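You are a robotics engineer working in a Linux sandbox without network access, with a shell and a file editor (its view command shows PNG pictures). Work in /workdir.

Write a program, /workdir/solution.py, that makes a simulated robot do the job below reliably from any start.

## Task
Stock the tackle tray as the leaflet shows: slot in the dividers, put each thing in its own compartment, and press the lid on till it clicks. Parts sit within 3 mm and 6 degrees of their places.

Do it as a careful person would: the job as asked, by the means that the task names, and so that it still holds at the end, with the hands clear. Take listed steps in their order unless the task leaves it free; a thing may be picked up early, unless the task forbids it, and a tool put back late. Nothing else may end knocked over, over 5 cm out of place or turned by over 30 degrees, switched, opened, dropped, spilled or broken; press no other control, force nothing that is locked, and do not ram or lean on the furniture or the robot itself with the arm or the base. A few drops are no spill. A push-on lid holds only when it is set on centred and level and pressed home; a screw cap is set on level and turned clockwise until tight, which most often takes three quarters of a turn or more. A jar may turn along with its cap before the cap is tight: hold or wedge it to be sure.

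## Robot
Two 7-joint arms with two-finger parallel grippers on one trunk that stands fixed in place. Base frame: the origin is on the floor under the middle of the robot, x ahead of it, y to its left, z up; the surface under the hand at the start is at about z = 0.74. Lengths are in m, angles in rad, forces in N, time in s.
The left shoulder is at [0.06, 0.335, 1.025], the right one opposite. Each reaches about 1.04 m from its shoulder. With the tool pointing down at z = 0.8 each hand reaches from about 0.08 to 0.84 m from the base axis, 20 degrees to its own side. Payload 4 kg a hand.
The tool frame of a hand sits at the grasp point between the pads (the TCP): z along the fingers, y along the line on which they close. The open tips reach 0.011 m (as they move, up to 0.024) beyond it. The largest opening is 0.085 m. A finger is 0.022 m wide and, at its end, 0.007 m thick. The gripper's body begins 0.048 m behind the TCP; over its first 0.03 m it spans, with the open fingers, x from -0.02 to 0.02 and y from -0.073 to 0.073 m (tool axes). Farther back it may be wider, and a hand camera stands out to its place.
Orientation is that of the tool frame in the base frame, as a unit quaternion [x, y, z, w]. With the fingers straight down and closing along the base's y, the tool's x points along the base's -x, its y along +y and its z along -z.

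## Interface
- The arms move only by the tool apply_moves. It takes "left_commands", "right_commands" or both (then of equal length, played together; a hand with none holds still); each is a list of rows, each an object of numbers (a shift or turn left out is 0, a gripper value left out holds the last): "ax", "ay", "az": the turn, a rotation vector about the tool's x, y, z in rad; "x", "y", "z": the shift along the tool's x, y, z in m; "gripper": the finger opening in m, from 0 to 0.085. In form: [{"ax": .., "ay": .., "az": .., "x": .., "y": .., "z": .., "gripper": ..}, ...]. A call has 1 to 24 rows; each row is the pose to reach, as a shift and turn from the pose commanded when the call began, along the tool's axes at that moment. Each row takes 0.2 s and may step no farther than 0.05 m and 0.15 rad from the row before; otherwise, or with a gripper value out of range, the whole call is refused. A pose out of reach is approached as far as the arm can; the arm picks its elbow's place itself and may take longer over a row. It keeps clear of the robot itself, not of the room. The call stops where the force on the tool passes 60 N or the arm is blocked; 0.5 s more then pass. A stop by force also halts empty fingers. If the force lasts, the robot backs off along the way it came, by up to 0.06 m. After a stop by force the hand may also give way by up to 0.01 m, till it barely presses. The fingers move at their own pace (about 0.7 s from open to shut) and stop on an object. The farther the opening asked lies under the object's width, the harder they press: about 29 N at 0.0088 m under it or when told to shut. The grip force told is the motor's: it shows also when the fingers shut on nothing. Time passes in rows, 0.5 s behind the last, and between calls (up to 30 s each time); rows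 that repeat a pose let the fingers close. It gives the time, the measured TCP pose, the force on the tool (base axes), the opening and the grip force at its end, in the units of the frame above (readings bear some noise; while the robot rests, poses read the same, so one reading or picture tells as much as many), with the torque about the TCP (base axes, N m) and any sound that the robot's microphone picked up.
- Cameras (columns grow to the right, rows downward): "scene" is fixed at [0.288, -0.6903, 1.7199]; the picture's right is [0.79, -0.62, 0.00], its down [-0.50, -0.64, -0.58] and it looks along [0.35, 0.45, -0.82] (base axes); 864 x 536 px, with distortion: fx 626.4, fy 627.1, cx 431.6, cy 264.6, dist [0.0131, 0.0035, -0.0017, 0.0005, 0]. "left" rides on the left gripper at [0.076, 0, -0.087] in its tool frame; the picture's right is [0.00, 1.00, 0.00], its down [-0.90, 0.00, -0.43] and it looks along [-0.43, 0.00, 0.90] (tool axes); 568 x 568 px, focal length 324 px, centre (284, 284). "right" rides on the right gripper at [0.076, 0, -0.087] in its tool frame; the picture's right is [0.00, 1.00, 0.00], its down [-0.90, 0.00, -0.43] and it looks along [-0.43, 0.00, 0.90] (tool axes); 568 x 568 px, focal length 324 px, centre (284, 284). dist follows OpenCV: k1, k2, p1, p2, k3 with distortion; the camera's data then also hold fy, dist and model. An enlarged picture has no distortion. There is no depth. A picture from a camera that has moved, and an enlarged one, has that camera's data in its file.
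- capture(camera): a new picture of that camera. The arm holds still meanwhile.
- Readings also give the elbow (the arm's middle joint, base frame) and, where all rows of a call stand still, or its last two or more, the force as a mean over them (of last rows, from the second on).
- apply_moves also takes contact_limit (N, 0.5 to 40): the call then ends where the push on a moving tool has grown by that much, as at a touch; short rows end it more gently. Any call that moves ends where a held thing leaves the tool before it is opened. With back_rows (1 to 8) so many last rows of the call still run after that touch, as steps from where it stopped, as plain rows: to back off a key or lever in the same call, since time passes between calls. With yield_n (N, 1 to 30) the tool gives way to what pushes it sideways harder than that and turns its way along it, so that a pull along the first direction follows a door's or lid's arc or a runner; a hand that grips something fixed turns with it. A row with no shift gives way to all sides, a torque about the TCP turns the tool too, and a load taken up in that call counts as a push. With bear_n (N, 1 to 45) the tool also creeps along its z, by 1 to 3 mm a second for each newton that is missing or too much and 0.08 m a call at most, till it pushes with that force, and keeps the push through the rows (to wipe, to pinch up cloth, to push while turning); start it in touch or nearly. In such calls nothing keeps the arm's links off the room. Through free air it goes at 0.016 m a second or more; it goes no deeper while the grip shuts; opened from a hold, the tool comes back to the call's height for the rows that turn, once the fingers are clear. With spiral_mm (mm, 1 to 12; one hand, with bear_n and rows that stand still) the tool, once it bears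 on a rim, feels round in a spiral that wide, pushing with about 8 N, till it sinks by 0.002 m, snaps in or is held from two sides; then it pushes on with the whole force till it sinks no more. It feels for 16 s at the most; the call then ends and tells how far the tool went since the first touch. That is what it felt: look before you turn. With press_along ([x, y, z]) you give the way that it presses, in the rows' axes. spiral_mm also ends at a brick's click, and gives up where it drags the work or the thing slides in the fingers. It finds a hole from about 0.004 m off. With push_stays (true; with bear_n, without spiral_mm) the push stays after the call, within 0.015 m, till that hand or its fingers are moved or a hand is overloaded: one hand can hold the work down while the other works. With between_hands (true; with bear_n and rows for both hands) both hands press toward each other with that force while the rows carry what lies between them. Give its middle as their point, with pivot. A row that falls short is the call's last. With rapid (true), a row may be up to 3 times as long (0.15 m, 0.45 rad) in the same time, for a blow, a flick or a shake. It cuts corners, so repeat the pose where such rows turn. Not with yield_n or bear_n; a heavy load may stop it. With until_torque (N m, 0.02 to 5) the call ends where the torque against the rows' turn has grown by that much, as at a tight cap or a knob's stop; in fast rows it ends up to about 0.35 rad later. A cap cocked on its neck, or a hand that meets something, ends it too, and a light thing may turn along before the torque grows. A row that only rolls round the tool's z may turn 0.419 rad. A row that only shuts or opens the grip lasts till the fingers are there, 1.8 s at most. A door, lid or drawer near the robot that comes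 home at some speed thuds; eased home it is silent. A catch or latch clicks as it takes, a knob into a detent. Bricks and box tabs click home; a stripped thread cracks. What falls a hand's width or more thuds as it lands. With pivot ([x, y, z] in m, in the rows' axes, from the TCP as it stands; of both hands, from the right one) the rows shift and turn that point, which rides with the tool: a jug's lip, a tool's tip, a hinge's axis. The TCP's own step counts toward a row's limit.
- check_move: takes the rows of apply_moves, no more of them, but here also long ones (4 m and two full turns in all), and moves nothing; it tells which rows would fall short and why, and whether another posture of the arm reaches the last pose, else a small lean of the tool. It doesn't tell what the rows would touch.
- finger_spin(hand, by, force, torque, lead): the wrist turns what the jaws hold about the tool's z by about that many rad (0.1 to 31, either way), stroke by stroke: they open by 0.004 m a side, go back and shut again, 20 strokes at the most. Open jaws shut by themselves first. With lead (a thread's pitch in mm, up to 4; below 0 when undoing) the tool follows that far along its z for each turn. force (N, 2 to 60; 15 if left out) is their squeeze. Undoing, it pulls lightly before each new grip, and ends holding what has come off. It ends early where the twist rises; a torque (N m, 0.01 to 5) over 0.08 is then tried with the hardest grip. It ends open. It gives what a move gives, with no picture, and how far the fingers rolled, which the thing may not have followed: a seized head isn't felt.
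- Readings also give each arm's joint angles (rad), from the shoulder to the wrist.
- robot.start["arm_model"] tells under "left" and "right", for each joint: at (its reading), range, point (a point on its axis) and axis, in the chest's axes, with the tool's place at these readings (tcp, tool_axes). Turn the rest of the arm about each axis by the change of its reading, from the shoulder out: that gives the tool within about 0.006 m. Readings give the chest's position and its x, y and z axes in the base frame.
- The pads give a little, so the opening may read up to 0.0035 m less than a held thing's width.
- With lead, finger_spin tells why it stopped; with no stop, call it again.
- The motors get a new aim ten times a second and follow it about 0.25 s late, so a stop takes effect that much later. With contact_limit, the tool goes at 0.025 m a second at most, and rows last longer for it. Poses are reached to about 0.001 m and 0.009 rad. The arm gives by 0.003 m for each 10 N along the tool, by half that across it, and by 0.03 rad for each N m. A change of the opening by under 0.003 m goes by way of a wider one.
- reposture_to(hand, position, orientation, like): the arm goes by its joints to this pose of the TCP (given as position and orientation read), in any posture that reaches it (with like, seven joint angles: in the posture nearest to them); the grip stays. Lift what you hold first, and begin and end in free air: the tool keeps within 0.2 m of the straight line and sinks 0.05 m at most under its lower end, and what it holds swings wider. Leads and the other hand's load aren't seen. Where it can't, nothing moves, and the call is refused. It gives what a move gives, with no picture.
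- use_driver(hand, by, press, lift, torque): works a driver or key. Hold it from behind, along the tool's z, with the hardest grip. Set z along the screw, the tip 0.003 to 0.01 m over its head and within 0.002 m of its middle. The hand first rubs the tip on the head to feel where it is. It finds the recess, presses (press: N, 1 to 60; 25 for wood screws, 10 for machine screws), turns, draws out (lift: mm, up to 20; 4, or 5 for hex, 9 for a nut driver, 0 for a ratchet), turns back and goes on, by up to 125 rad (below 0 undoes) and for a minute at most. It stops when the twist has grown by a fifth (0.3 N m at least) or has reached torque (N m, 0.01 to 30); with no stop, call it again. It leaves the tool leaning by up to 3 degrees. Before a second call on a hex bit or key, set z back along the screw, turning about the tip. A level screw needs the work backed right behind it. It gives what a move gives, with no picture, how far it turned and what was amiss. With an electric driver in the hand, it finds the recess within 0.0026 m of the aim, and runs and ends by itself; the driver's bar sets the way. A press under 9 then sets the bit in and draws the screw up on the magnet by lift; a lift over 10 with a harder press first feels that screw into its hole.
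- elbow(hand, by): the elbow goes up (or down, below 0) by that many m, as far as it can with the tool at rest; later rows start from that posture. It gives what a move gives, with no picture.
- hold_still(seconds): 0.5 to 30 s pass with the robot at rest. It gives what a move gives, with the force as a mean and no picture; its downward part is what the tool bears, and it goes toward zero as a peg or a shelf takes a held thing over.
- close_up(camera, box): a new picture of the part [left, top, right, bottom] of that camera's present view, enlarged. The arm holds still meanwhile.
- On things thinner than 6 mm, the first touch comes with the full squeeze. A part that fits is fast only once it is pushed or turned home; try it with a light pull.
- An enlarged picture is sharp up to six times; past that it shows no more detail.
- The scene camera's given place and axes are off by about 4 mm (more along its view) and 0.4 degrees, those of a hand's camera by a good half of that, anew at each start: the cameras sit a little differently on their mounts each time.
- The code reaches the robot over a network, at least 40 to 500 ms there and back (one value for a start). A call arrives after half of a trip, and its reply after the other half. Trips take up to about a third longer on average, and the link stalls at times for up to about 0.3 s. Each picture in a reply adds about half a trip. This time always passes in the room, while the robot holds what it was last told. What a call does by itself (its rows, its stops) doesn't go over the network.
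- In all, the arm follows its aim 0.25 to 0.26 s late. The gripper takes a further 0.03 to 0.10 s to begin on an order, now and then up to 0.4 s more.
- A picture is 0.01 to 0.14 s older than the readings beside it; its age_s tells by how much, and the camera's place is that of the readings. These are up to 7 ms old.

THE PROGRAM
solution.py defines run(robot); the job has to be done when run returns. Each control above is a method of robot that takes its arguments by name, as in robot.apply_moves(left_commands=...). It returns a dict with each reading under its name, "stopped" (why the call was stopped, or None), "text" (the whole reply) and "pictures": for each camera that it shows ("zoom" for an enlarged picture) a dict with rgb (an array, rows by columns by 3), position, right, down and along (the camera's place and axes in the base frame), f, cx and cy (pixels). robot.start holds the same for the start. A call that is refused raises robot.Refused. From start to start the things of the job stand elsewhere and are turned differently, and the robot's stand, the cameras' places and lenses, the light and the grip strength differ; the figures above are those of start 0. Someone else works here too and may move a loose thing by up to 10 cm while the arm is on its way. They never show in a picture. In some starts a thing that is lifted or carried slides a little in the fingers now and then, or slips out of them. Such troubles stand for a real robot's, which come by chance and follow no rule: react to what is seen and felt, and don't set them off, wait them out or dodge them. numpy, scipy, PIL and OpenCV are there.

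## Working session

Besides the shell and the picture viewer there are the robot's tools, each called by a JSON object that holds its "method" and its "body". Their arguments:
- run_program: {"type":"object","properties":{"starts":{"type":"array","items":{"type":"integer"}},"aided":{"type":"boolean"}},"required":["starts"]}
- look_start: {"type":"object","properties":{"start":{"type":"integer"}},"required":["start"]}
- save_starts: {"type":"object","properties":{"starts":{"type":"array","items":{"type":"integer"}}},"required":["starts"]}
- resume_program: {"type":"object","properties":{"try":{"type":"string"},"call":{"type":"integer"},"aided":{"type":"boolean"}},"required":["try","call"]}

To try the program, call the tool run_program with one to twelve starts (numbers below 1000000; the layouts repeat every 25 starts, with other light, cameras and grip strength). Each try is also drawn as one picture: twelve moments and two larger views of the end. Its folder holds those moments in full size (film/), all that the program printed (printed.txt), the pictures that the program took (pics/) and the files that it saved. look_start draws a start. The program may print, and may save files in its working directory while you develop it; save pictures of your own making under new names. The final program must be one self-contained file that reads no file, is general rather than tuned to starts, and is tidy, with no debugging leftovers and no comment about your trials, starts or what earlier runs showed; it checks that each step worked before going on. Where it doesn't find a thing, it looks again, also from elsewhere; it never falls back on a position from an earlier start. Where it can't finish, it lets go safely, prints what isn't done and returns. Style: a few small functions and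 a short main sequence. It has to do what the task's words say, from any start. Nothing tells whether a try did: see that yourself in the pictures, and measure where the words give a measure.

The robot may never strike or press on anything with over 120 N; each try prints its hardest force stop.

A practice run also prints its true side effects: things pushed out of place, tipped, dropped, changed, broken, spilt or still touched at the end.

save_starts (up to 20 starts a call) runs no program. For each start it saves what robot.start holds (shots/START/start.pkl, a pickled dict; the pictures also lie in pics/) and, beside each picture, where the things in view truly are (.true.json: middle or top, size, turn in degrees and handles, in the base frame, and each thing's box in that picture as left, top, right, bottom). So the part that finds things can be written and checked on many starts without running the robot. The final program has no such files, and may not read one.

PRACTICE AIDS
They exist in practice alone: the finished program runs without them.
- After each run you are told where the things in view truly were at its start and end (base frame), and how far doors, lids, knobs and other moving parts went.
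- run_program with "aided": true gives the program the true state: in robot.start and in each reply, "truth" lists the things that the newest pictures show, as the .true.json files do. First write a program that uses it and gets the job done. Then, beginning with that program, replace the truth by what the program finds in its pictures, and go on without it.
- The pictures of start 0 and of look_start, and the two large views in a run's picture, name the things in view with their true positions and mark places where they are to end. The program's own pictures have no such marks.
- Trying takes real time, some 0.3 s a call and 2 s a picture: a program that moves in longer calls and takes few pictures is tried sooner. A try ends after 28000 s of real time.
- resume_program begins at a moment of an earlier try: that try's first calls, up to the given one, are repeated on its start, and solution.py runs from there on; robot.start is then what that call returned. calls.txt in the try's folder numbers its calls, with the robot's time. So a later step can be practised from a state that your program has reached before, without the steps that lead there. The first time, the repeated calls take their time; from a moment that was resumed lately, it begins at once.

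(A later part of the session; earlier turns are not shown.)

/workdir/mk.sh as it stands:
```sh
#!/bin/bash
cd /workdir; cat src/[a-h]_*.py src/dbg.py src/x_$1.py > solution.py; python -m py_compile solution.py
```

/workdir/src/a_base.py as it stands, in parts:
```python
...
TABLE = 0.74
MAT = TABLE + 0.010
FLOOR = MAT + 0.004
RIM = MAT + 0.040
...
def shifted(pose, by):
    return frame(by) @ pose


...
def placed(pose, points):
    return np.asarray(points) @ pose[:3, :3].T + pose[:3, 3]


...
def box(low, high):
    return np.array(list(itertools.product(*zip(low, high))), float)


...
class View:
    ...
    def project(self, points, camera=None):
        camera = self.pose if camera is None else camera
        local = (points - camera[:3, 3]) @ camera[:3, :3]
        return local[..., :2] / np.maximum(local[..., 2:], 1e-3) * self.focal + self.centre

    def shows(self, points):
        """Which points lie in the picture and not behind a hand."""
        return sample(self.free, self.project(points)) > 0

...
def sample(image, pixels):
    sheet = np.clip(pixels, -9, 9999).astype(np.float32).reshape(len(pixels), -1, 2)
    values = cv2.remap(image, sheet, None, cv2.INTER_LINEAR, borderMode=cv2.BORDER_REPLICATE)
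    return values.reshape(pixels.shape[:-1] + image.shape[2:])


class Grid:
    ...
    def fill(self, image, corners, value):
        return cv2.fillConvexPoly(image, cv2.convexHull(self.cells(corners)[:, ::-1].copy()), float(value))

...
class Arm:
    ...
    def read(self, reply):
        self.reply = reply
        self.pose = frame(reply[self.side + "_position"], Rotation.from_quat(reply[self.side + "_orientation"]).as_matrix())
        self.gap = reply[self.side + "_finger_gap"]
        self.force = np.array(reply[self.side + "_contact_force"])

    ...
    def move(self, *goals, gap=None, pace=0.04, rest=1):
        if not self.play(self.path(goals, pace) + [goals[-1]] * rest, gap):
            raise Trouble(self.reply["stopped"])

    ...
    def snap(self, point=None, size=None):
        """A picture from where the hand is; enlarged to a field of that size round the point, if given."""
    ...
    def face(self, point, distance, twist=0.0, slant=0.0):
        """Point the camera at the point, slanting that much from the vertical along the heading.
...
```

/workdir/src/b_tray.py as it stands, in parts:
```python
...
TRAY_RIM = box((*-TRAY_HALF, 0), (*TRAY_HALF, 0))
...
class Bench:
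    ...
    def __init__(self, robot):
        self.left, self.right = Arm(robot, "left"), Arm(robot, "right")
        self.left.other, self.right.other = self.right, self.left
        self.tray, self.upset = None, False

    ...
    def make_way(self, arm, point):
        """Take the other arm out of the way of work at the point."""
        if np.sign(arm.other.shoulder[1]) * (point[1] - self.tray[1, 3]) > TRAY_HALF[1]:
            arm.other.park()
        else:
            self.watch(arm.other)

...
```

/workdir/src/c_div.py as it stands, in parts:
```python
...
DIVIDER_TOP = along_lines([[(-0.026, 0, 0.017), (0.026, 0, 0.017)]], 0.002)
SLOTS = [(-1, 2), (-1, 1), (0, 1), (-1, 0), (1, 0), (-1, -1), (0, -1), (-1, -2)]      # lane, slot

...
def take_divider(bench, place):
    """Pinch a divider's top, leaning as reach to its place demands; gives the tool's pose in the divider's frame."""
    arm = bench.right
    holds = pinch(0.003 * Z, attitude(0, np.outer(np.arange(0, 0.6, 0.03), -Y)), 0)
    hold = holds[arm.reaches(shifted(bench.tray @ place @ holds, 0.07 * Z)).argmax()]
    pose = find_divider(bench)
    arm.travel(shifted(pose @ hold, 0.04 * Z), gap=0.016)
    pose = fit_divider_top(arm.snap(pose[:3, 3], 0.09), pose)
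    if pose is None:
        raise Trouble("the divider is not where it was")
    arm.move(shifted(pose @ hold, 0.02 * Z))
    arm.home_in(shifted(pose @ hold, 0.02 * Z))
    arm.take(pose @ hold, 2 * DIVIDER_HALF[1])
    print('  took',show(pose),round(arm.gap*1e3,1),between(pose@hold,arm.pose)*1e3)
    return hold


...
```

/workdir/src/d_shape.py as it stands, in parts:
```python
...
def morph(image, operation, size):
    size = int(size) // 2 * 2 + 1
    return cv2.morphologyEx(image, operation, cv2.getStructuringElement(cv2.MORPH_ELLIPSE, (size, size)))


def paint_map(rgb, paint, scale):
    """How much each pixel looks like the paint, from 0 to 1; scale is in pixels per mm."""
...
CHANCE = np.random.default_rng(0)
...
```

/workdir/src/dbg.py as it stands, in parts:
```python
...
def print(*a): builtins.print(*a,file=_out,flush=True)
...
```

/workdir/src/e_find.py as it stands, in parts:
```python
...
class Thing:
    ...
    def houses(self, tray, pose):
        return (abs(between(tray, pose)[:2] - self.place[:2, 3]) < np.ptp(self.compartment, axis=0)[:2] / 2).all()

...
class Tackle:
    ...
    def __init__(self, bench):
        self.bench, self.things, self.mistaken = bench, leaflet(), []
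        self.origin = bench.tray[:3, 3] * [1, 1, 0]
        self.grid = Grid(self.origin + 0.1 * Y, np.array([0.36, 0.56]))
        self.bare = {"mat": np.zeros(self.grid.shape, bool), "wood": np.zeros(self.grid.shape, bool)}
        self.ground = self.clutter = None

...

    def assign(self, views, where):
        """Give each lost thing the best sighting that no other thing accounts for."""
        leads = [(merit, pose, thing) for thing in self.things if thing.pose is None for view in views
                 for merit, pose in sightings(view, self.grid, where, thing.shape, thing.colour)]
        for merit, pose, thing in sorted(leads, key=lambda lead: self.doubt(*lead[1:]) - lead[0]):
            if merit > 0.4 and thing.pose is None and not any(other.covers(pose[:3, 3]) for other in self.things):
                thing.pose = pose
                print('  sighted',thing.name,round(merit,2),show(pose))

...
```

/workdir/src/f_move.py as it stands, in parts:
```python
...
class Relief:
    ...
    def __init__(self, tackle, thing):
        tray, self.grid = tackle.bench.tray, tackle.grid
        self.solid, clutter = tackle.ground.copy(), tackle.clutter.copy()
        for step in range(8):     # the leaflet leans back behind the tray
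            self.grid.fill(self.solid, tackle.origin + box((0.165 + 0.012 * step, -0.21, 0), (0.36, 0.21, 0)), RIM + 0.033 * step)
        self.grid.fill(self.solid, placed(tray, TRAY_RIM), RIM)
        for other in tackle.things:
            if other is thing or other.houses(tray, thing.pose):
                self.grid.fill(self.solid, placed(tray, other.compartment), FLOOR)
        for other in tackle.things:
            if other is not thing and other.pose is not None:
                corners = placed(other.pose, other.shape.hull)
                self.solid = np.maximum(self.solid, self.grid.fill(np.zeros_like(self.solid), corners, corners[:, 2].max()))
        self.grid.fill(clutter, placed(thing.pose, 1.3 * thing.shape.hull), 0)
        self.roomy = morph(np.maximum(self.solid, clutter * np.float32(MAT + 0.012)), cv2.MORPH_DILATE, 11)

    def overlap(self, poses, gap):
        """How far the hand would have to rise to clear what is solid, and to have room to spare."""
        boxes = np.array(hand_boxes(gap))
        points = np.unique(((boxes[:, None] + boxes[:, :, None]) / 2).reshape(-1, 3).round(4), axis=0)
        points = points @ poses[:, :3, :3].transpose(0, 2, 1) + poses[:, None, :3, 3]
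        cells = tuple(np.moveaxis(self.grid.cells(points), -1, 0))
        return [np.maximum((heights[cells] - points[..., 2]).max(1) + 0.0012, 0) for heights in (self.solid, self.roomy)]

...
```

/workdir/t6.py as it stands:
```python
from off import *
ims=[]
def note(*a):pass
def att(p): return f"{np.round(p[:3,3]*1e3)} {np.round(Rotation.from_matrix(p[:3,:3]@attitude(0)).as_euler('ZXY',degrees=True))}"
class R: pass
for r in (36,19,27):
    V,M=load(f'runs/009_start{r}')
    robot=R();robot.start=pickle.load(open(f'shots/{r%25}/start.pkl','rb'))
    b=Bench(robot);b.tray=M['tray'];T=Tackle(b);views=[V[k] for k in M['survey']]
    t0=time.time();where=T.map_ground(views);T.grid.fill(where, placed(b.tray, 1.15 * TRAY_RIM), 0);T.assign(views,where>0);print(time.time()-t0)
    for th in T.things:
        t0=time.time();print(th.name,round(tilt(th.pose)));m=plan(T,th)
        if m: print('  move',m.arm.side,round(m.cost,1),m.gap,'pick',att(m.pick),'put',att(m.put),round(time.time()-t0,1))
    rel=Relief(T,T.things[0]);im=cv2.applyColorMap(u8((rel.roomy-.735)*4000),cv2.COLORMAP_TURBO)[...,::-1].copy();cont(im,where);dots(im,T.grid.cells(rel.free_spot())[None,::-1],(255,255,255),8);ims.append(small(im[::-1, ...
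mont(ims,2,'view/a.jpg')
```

View /workdir/view/a.jpg

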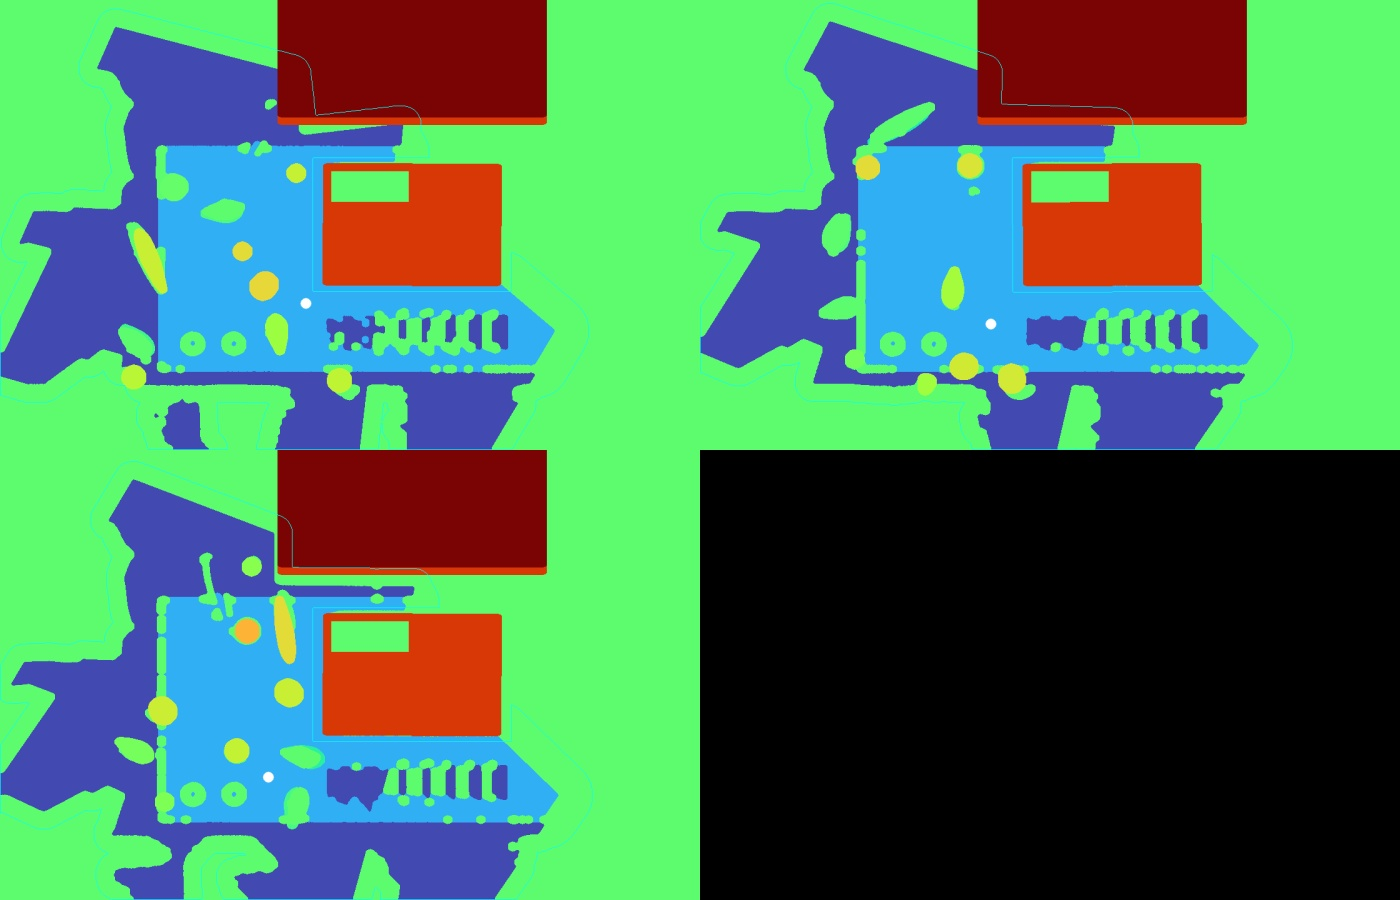

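```bash
cd /workdir && python - <<'E'
p='src/e_find.py';s=open(p).read()
a=s.index('        self.bare = {');b=s.index('    def assign(')
s=s[:a]+'''        self.mat, self.wood = np.zeros((2, *self.grid.shape), np.uint8)     # where they were seen bare
        self.ground = self.clutter = None

    def survey(self, thorough):
        """Look over the bench for the things whose whereabouts are unknown."""
        views, spots = [], [(-0.2, 0.1), (-0.2, 0.34), (0.02, 0.32), (0.08, 0.16)]
        if thorough:
            spots += [(0.14, 0.42), (-0.1, 0.5), (0, -0.06), (-0.18, -0.14)]
        for x, y in spots + CHANCE.normal(size=(len(spots), 2)) * 0.02 * thorough:
            point = self.origin + (x, y, MAT)
            arm = self.bench.left if y > 0.02 else self.bench.right
            self.bench.make_way(arm, point)
            arm.face(point, 0.32, slant=-0.2)
            views.append(arm.snap())
        self.map_ground(views)
        where = morph(self.mat, cv2.MORPH_DILATE, 100) | morph(self.wood, cv2.MORPH_DILATE, 50)
        if not thorough:
            self.grid.fill(where, placed(self.bench.tray, 1.15 * TRAY_RIM), 0)
        self.assign(views, where > 0)
        self.clutter[morph(self.heights(self.things), cv2.MORPH_DILATE, 25) > 0] = 0

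    def map_ground(self, views):
        """Chart the table, the mat, the rack and the leaflet; whatever else hides wood or mat is clutter."""
        grid = self.grid
        for view, (paint, bare, z) in itertools.product(views, (("mat", self.mat, MAT), ("wood", self.wood, TABLE))):
            likeness = paint_map(view.rgb, paint, 0) - sum(paint_map(view.rgb, other, 1) for other in ("green", "yellow", "red"))
            seen = (sample(likeness, view.project(grid.points(z))) > 0.5) & view.shows(grid.points(z))
            bare |= morph(seen.astype(np.uint8), cv2.MORPH_OPEN, 15)
        points, pieces = grid.points(TABLE), ndimage.label(self.mat)[0]
        self.ground = grid.fill(np.float32(points[..., 2]), points[pieces == np.bincount(pieces[pieces > 0]).argmax()], MAT)
        self.clutter = morph(1 - np.where(self.ground > (TABLE + MAT) / 2, self.mat, self.wood), cv2.MORPH_OPEN, 7)
        for pose in self.bench.rack:
            grid.fill(self.ground, placed(pose, HOLDER), MAT + 0.012)
        large = points[morph(self.clutter, cv2.MORPH_OPEN, 70) > 0] - self.origin
        behind = large[(large[:, 0] > 0.125) & (large[:, 0] < 0.26) & (abs(large[:, 1] - 0.22) < 0.12)]
        foot_x, left_y = behind[:, 0].min(initial=0.26), behind[:, 1].max(initial=0.1) + 0.01
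        for step in range(8):     # the leaflet leans back
            grid.fill(self.ground, self.origin + box((foot_x + 0.012 * step, -0.3, 0), (0.36, left_y, 0)), RIM + 0.033 * step)
        print('  leaflet',foot_x,left_y,[v.n for v in views])

    def heights(self, things):
        heights = np.zeros(self.grid.shape, np.float32)
        for corners in (placed(thing.pose, thing.shape.hull) for thing in things if thing.pose is not None):
            self.grid.fill(heights, corners, corners[:, 2].max())
        return heights

'''+s[b:]
open(p,'w').write(s)
p='src/f_move.py';s=open(p).read()
a=s.index('        tray, self.grid = tackle');b=s.index('    def overlap(')
s=s[:a]+'''        tray, self.grid = tackle.bench.tray, tackle.grid
        ground = self.grid.fill(tackle.ground.copy(), placed(tray, TRAY_RIM), RIM)
        for other in tackle.things:
            if other is thing or other.houses(tray, thing.pose):
                self.grid.fill(ground, placed(tray, other.compartment), FLOOR)
        self.solid = np.maximum(ground, tackle.heights(set(tackle.things) - {thing}))
        self.roomy = morph(np.maximum(self.solid, tackle.clutter * np.float32(MAT + 0.012)), cv2.MORPH_DILATE, 11)

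'''+s[b:]
open(p,'w').write(s)
p='src/c_div.py';s=open(p).read()
s=s.replace('''SLOTS = [''','''HOLDER = box((-0.021, -0.011, 0), (0.021, 0.011, 0))                                   # in which one stands in the rack
SLOTS = [''')
s=s.replace('''    arm.move(shifted(pose @ hold, 0.02 * Z))
''','''    bench.rack.append(pose)
    arm.move(shifted(pose @ hold, 0.02 * Z))
''')
open(p,'w').write(s)
p='src/b_tray.py';s=open(p).read()
s=s.replace("self.tray, self.upset = None, False","self.tray, self.rack, self.upset = None, [], False")
open(p,'w').write(s)
s=open('t6.py').read()
s=s.replace("where=T.map_ground(views);","T.map_ground(views);where = morph(T.mat, cv2.MORPH_DILATE, 100) | morph(T.wood, cv2.MORPH_DILATE, 50);print(time.time()-t0);").replace("(36,19,27)","(36,)")
open('t6.py','w').write(s)
E
./mk.sh full; python t6.py | head -5
```

```text
  leaflet 0.15300000000000002 0.243 [9, 10, 11]
0.9892940521240234
  sighted yellow crankbait 0.89 [710.1 171.6 752. ] [ -0.3   0.2 -85. ]
  sighted first bobber 0.88 [440.1 -13.4 755.1] [-60.4 -49.4  89.6]
  sighted swivel pot 0.88 [748.9 251.4 751.4] [  -0.1   -0.4 -133.1]
```

{"method": "run_program", "body": {"starts": [25,36]}}

```text
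start 25: the program ran to its end; ended at 2549 s after 1266 calls; force stops 0; side effects: none; picture: runs/014_start25/film.png
truly, at the start (base frame, m): divider middle [0.52, -0.004, 0.767], turned 0.0 degrees; divider middle [0.52, -0.04, 0.767], turned 0.0 degrees; divider middle [0.52, -0.076, 0.767], turned 0.0 degrees; divider middle [0.52, -0.112, 0.767], turned 0.0 degrees; divider middle [0.52, -0.148, 0.767], turned 0.0 degrees; divider middle [0.52, -0.184, 0.767], turned 0.0 degrees; divider middle [0.52, -0.22, 0.767], turned 0.0 degrees; divider middle [0.52, -0.256, 0.767], turned 0.0 degrees; blue minnow lure middle [0.773, 0.104, 0.758], turned 105.0 degrees; pink minnow lure middle [0.587, 0.156, 0.758], turned 27.0 degrees; red crankbait middle [0.594, 0.288, 0.749], turned -25.0 degrees; yellow crankbait middle [0.487, 0.293, 0.749], turned 1.0 degrees; green crankbait middle [0.713, 0.263, 0.759], turned -68.0 degrees; round bobber middle [0.467, 0.144, 0.766], turned 32.0 degrees; round bobber middle [0.622, 0.047, 0.766], turned -171.0 degrees; bell sinker middle [0.545, 0.069, 0.762], turned 113.0 degrees
truly, at the end (base frame, m): divider middle [0.705, -0.227, 0.771], turned 95.0 degrees; divider middle [0.749, -0.223, 0.771], turned 96.0 degrees; divider middle [0.743, -0.162, 0.771], turned 95.0 degrees; divider middle [0.793, -0.218, 0.771], turned 95.0 degrees; divider middle [0.782, -0.097, 0.771], turned 95.0 degrees; divider middle [0.838, -0.214, 0.771], turned 96.0 degrees; divider middle [0.833, -0.154, 0.771], turned 95.0 degrees; divider middle [0.883, -0.21, 0.771], turned 95.0 degrees; blue minnow lure middle [0.522, 0.079, 0.757], turned -99.0 degrees; pink minnow lure middle [0.867, -0.038, 0.748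], turned -155.0 degrees; red crankbait middle [0.68, -0.102, 0.763], turned -148.0 degrees; yellow crankbait middle [0.486, 0.289, 0.749], turned 6.0 degrees; green crankbait middle [0.541, 0.067, 0.759], turned -99.0 degrees; round bobber middle [0.677, -0.23, 0.768], turned 168.0 degrees; round bobber middle [0.734, -0.222, 0.769], turned -64.0 degrees; split shot pot middle [0.564, 0.064, 0.766], turned -98.0 degrees

start 36: the program ran to its end; ended at 4385 s after 1881 calls; force stops 0; side effects: none; picture: runs/014_start36/film.png
truly, at the start (base frame, m): divider middle [0.52, -0.004, 0.767], turned 0.0 degrees; divider middle [0.52, -0.04, 0.767], turned 0.0 degrees; divider middle [0.52, -0.076, 0.767], turned 0.0 degrees; divider middle [0.52, -0.112, 0.767], turned 0.0 degrees; divider middle [0.52, -0.148, 0.767], turned 0.0 degrees; divider middle [0.52, -0.184, 0.767], turned 0.0 degrees; divider middle [0.52, -0.22, 0.767], turned 0.0 degrees; divider middle [0.52, -0.256, 0.767], turned 0.0 degrees; blue minnow lure middle [0.831, 0.114, 0.753], turned 154.0 degrees; pink minnow lure middle [0.639, 0.294, 0.748], turned -157.0 degrees; red crankbait middle [0.502, 0.307, 0.749], turned 46.0 degrees; yellow crankbait middle [0.711, 0.169, 0.759], turned 96.0 degrees; green crankbait middle [0.519, 0.087, 0.759], turned -170.0 degrees; round bobber middle [0.447, 0.316, 0.753], turned -69.0 degrees; round bobber middle [0.438, -0.014, 0.754], turned 94.0 degrees; bell sinker middle [0.772, 0.056, 0.762], turned 81.0 degrees
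truly, at the end (base frame, m): divider middle [0.622, -0.057, 0.773], turned 2.0 degrees; divider middle [0.623, -0.102, 0.774], turned 2.0 degrees; divider middle [0.684, -0.1, 0.774], turned 2.0 degrees; divider middle [0.624, -0.147, 0.776], turned 2.0 degrees; divider middle [0.745, -0.143, 0.776], turned 2.0 degrees; divider middle [0.625, -0.192, 0.777], turned 2.0 degrees; divider middle [0.686, -0.19, 0.777], turned 2.0 degrees; divider middle [0.625, -0.247, 0.763], turned 71.0 degrees; blue minnow lure middle [0.734, -0.069, 0.764], turned -71.0 degrees; pink minnow lure middle [0.612, 0.069, 0.758], turned -97.0 degrees; red crankbait middle [0.533, 0.08, 0.759], turned 90.0 degrees; yellow crankbait middle [0.671, -0.135, 0.767], turned -87.0 degrees; green crankbait middle [0.687, -0.209, 0.772], turned -32.0 degrees; round bobber middle [0.537, 0.152, 0.766], turned -105.0 degrees; round bobber middle [0.624, -0.074, 0.772], turned -171.0 degrees; bell sinker middle [0.566, 0.104, 0.762], turned 11.0 degrees
```

```bash
cd /workdir; grep -n -m1 leaflet runs/014_start25/out.txt; sed -n '1,7p;41,125p' runs/014_start25/out.txt | cut -c1-190
```

```text
41:  leaflet 0.19200000000000006 0.22700000000000006 [58, 59, 60, 61]
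divider -1 2
  took [518.3  -3.7 767. ] [0.   0.   0.06] 2.0 [-0.17 -0.01 -0.42  6.    6.   -0.97]
  in hand [ 1.79 -0.15  0.55  0.57  6.02  4.25] 79.0 tray [ 689.9 -130.2  790. ] [0.   0.   0.07]
  seat [-0.6   0.22  0.88] []
  check 14 [ 0.03 -0.29  0.    0.    0.   -4.02]
divider -1 1
  took [517.9 -39.7 767. ] [0.   0.   0.04] 1.9 [-0.28 -0.2  -0.92 -4.    2.    2.75]
  leaflet 0.19200000000000006 0.22700000000000006 [58, 59, 60, 61]
  sighted second bobber 0.99 [622.   49.4 768.2] [ 0.87  0.91 54.51]
  sighted first bobber 0.96 [467.2 143.  759.7] [   1.15   -1.67 -128.99]
  sighted pink minnow 0.93 [592.3 155.4 750.3] [   6.92   -9.25 -151.99]
  sighted swivel pot 0.91 [703.2  49.2 758.7] [-25.37  12.93 -28.78]
  sighted blue minnow 0.83 [771.2 107.9 752.3] [-108.35   82.37  -41.86]
  sighted yellow crankbait 0.8 [487.9 293.4 749. ] [  -1.87   -1.41 -179.71]
  sighted split shot pot 0.76 [834.4 195.4 756.7] [ 21.93   0.23 -22.09]
  sighted green crankbait 0.76 [714.  262.5 754.5] [ 11.68 -22.67 107.76]
  sighted red crankbait 0.72 [595.7 287.3 749.4] [  0.79  -0.9  154.85]
  sighted second sinker 0.49 [442.8 -80.4 750.6] [  1.76  -1.13 137.7 ]
  sighted first sinker 0.49 [546.1  69.4 760.8] [   1.11    4.35 -102.03]
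second sinker 1 t 295
  inspect right [62, 63] [441.8 -79.7 751.4] [-0.77  0.44 28.51] tilt 1 moved [-0.97  0.71  0.74] [0.61 0.95 0.65 0.89]
  plan [('l', 4.8), ('l', 4.4), ('l', 5.6), ('r', 3.2), ('r', 3.7), ('r', 5.5)] spot [0.49 0.09 0.75]
  move right 3.2 0.0345 pick [442. -80. 764.] [15.  0.  0.] put [ 624. -152.  777.] [-90.   1.  -0.]
  track [64] [-0.23 -0.32  0.47  0.14 -0.59  0.11] [0.78 0.84]
  took 20.3 [-0.21  0.46 -0.65  3.71  2.49 -1.23] [ 0.1 -0.3  0.5]
  track [66, 67] [-0.21 -0.64 -0.72 -0.01 -0.38  0.59] [0.29 0.56 0.54 0.32]
  laid False [-0.07 -0.52  0.58] [ 0.6  0.5 -0.1] [0.0, 0.02, 0.02] 20.3 []
second sinker 2 t 351
  inspect right [68, 69] [ 622.5 -156.3  756.1] [   0.04 -169.55   57.34] tilt 143 moved [-1.07 -4.19 -7.9 ] [0.63 0.73 0.66 0.89]
  error 4.1 142.6 [  -4.11    0.58   -7.9  -105.5  -105.34   34.63]
  plan [('l', inf), ('l', inf), ('l', 38.2), ('r', inf), ('r', inf), ('r', 32.1)] spot [0.49 0.09 0.75]
  move right 32.1 0.0285 pick [ 622. -160.  782.] [-92.   0.  17.] put [485.  80. 773.] [ 45.   0. -57.]
  track [70] [-1.83  0.04 -9.73 -0.    0.67 -0.02] [-0.48  0.43]
Trouble: the second sinker has moved. at [680.9 163.2 995.5] [ 622.6 -168.5  822.9] t 367.0
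second sinker 3 t 367
  inspect right [72, 73] [ 622.6 -155.9  757.3] [144.72 -20.78   7.05] tilt 146 moved [0.04 0.32 1.17] [0.64 0.88 0.59 0.75]
  error 3.8 145.9 [  -3.75    0.58   -6.73   89.92 -120.28  -27.04]
  plan [('l', inf), ('l', inf), ('l', 42.8), ('r', inf), ('r', inf), ('r', 34.1)] spot [0.49 0.09 0.75]
  move right 34.1 0.0285 pick [ 623. -159.  782.] [-89.   0.  17.] put [485.  80. 772.] [ 45.   0. -57.]
  track [74] [ 2.19 -0.67 -8.47  0.   -0.53  0.03] [-0.5   0.45]
Trouble: the second sinker has moved. at [681.2 162.  995.5] [ 622.8 -168.   821.6] t 391.5
second sinker 4 t 392
  inspect right [76, 77] [ 622.5 -155.9  757.3] [139.97  41.54 -13.3 ] tilt 145 moved [-0.04  0.01  0.06] [0.64 0.89 0.59 0.76]
  error 3.8 145.1 [ -3.73   0.56  -6.66 138.64 -75.32 -43.79]
  plan [('l', inf), ('l', inf), ('l', 42.3), ('r', inf), ('r', inf), ('r', 35.9)] spot [0.49 0.09 0.75]
  move right 35.9 0.0285 pick [ 623. -159.  782.] [-90.   0.  17.] put [485.  80. 772.] [ 45.   0. -57.]
  track [78] [ 1.66  0.08 -8.8   0.42 -0.32  0.1 ] [-0.5   0.41]
Trouble: the second sinker has moved. at [681.3 161.7 994.5] [ 623.  -168.8  822.4] t 419.5
second sinker 5 t 420
  inspect right [80, 81] [ 622.9 -155.   760.1] [ 10.25 169.69 -53.44] tilt 145 moved [0.37 0.95 2.73] [0.64 0.86 0.61 0.78]
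  error 2.9 145.1 [  -2.85    0.29   -3.93 -114.29 -101.28   35.72]
  plan [('l', inf), ('l', inf), ('l', 44.4), ('r', inf), ('r', inf), ('r', 36.2)] spot [0.49 0.09 0.75]
  move right 36.2 0.0285 pick [ 623. -160.  783.] [-90.   0.  23.] put [485.  80. 771.] [ 45.   0. -57.]
  track [82] [ 0.8  -0.28  1.11  0.09 -0.02 -0.15] [-0.91  0.42]
Trouble: the second sinker has moved. at [679.9 162.2 993.9] [ 622.1 -172.2  822.7] t 447.7
second sinker 6 t 448
  inspect right [84, 85] [ 622.5 -156.   756.6] [144.   -11.3    3.03] tilt 144 moved [-0.36 -1.   -3.46] [0.63 0.88 0.59 0.75]
  error 3.9 144.4 [  -3.84    0.6    -7.4    97.46 -114.18  -31.81]
  plan [('l', inf), ('l', inf), ('l', 48.8), ('r', inf), ('r', inf), ('r', 40.3)] spot [0.49 0.09 0.75]
  move right 40.3 0.0285 pick [ 622. -159.  782.] [-91.   0.  17.] put [485.  80. 772.] [ 45.   0. -57.]
  track [86] [ 2.11 -0.28 -9.48  0.08 -0.   -0.04] [-0.44  0.43]
Trouble: the second sinker has moved. at [681.  163.  994.7] [ 622.5 -168.4  823.3] t 471.9
second sinker 7 t 472
  inspect right [88, 89] [ 622.6 -152.6  764.8] [-5.52 -0.15 -8.67] tilt 6 moved [0.05 3.37 8.25] [0.62 0.8  0.55 0.84]
  error 0.7 5.5 [ -0.5    0.44   0.85  -4.54   4.31 -98.6 ]
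second bobber 1 t 493
  inspect right [90, 91] [621.7  47.5 764.8] [ -0.52   0.76 -99.45] tilt 1 moved [-0.32 -1.94 -3.38] [0.99 1.13 1.01 1.14]
  plan [('l', 1.2), ('l', 0.7), ('l', 2.9), ('r', 0.7), ('r', 1.2), ('r', 2.9)] spot [0.61 0.06 0.75]
  move right 0.7 0.043000000000000003 pick [622.  47. 781.] [-31.   0.   0.] put [623. -62. 784.] [-90.   0.  -1.]
  track [92] [ 0.59  0.16  0.25 -0.1   0.05 -0.05] [0.94 1.01]
  took 28.1 [-0.13  0.17 -0.16 -2.98 -3.33 -3.72] [-0.4 -0.4 -0.1]
  track [94, 95] [ 0.36  0.45 -1.44  0.66 -0.23 -0.86] [0.74 0.69 0.63 0.51]
  laid False [ 0.22  0.26 -0.9 ] [0.8 0.  1.5] [-0.03, -0.01, -0.02] 28.1 []
second bobber 2 t 541
  inspect right [96, 97] [622.8 -61.6 767.8] [ -0.63   0.9  172.2 ] tilt 1 moved [-0.19  0.64 -0.56] [1.02 1.05 0.99 1.09]
  error 1.0 0.7 [ 0.92 -0.3  -0.56  0.14  0.78 82.06]
first sinker 1 t 550
  inspect right [98, 99] [544.8  69.1 762.4] [  0.89   1.51 -36.94] tilt 2 moved [-1.23 -0.23  1.53] [0.59 0.83 0.5  0.74]
  plan [('l', 1.7), ('l', 1.2), ('l', 3.1), ('r', 0.6), ('r', 1.1), ('r', 3.1)] spot [0.52 0.07 0.75]
  move right 0.6 0.0345 pick [545.  69. 775.] [-49.   0.   0.] put [ 623. -107.  777.] [-90.   0.  -2.]
  track [100] [ 0.14 -0.34  0.51 -0.12 -0.23 -0.  ] [0.49 0.73]
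  took 20.5 [ 0.09  0.19 -0.27 -5.3  -1.98  7.12] [0.3 0.  0.9]
  track [102, 103] [-1.18 -0.3  -2.14 -0.01 -1.38  0.18] [0.34 0.63 0.63 0.37]
  laid False [-0.28  0.79  0.45] [-0.2 -0.3  0.7] [-0.02, 0.02, 0.0] 20.5 []
first sinker 2 t 594
  inspect right [104, 105] [ 622.5 -110.4  757. ] [140.55  -4.07  -2.75] tilt 141 moved [-0.01 -3.34 -7.03] [0.54 0.76 0.6  0.91]
  error 3.2 140.6 [  -3.07    0.75   -7.03  101.99 -108.36  -39.75]
  plan [('l', inf), ('l', inf), ('l', 36.5), ('r', inf), ('r', inf), ('r', 32.0)] spot [0.52 0.07 0.75]
  move right 32.0 0.0245 pick [ 622. -114.  782.] [-95.   0.  17.] put [506.  64. 773.] [ 45.   0. -57.]
  track [106] [ 0.72  0.06 -9.3  -0.38  0.55  0.  ] [-0.56  0.37]
Trouble: the first sinker has moved. at [680.3 161.7 994.1] [ 621.3 -123.   821.4] t 611.7
first sinker 3 t 612
```

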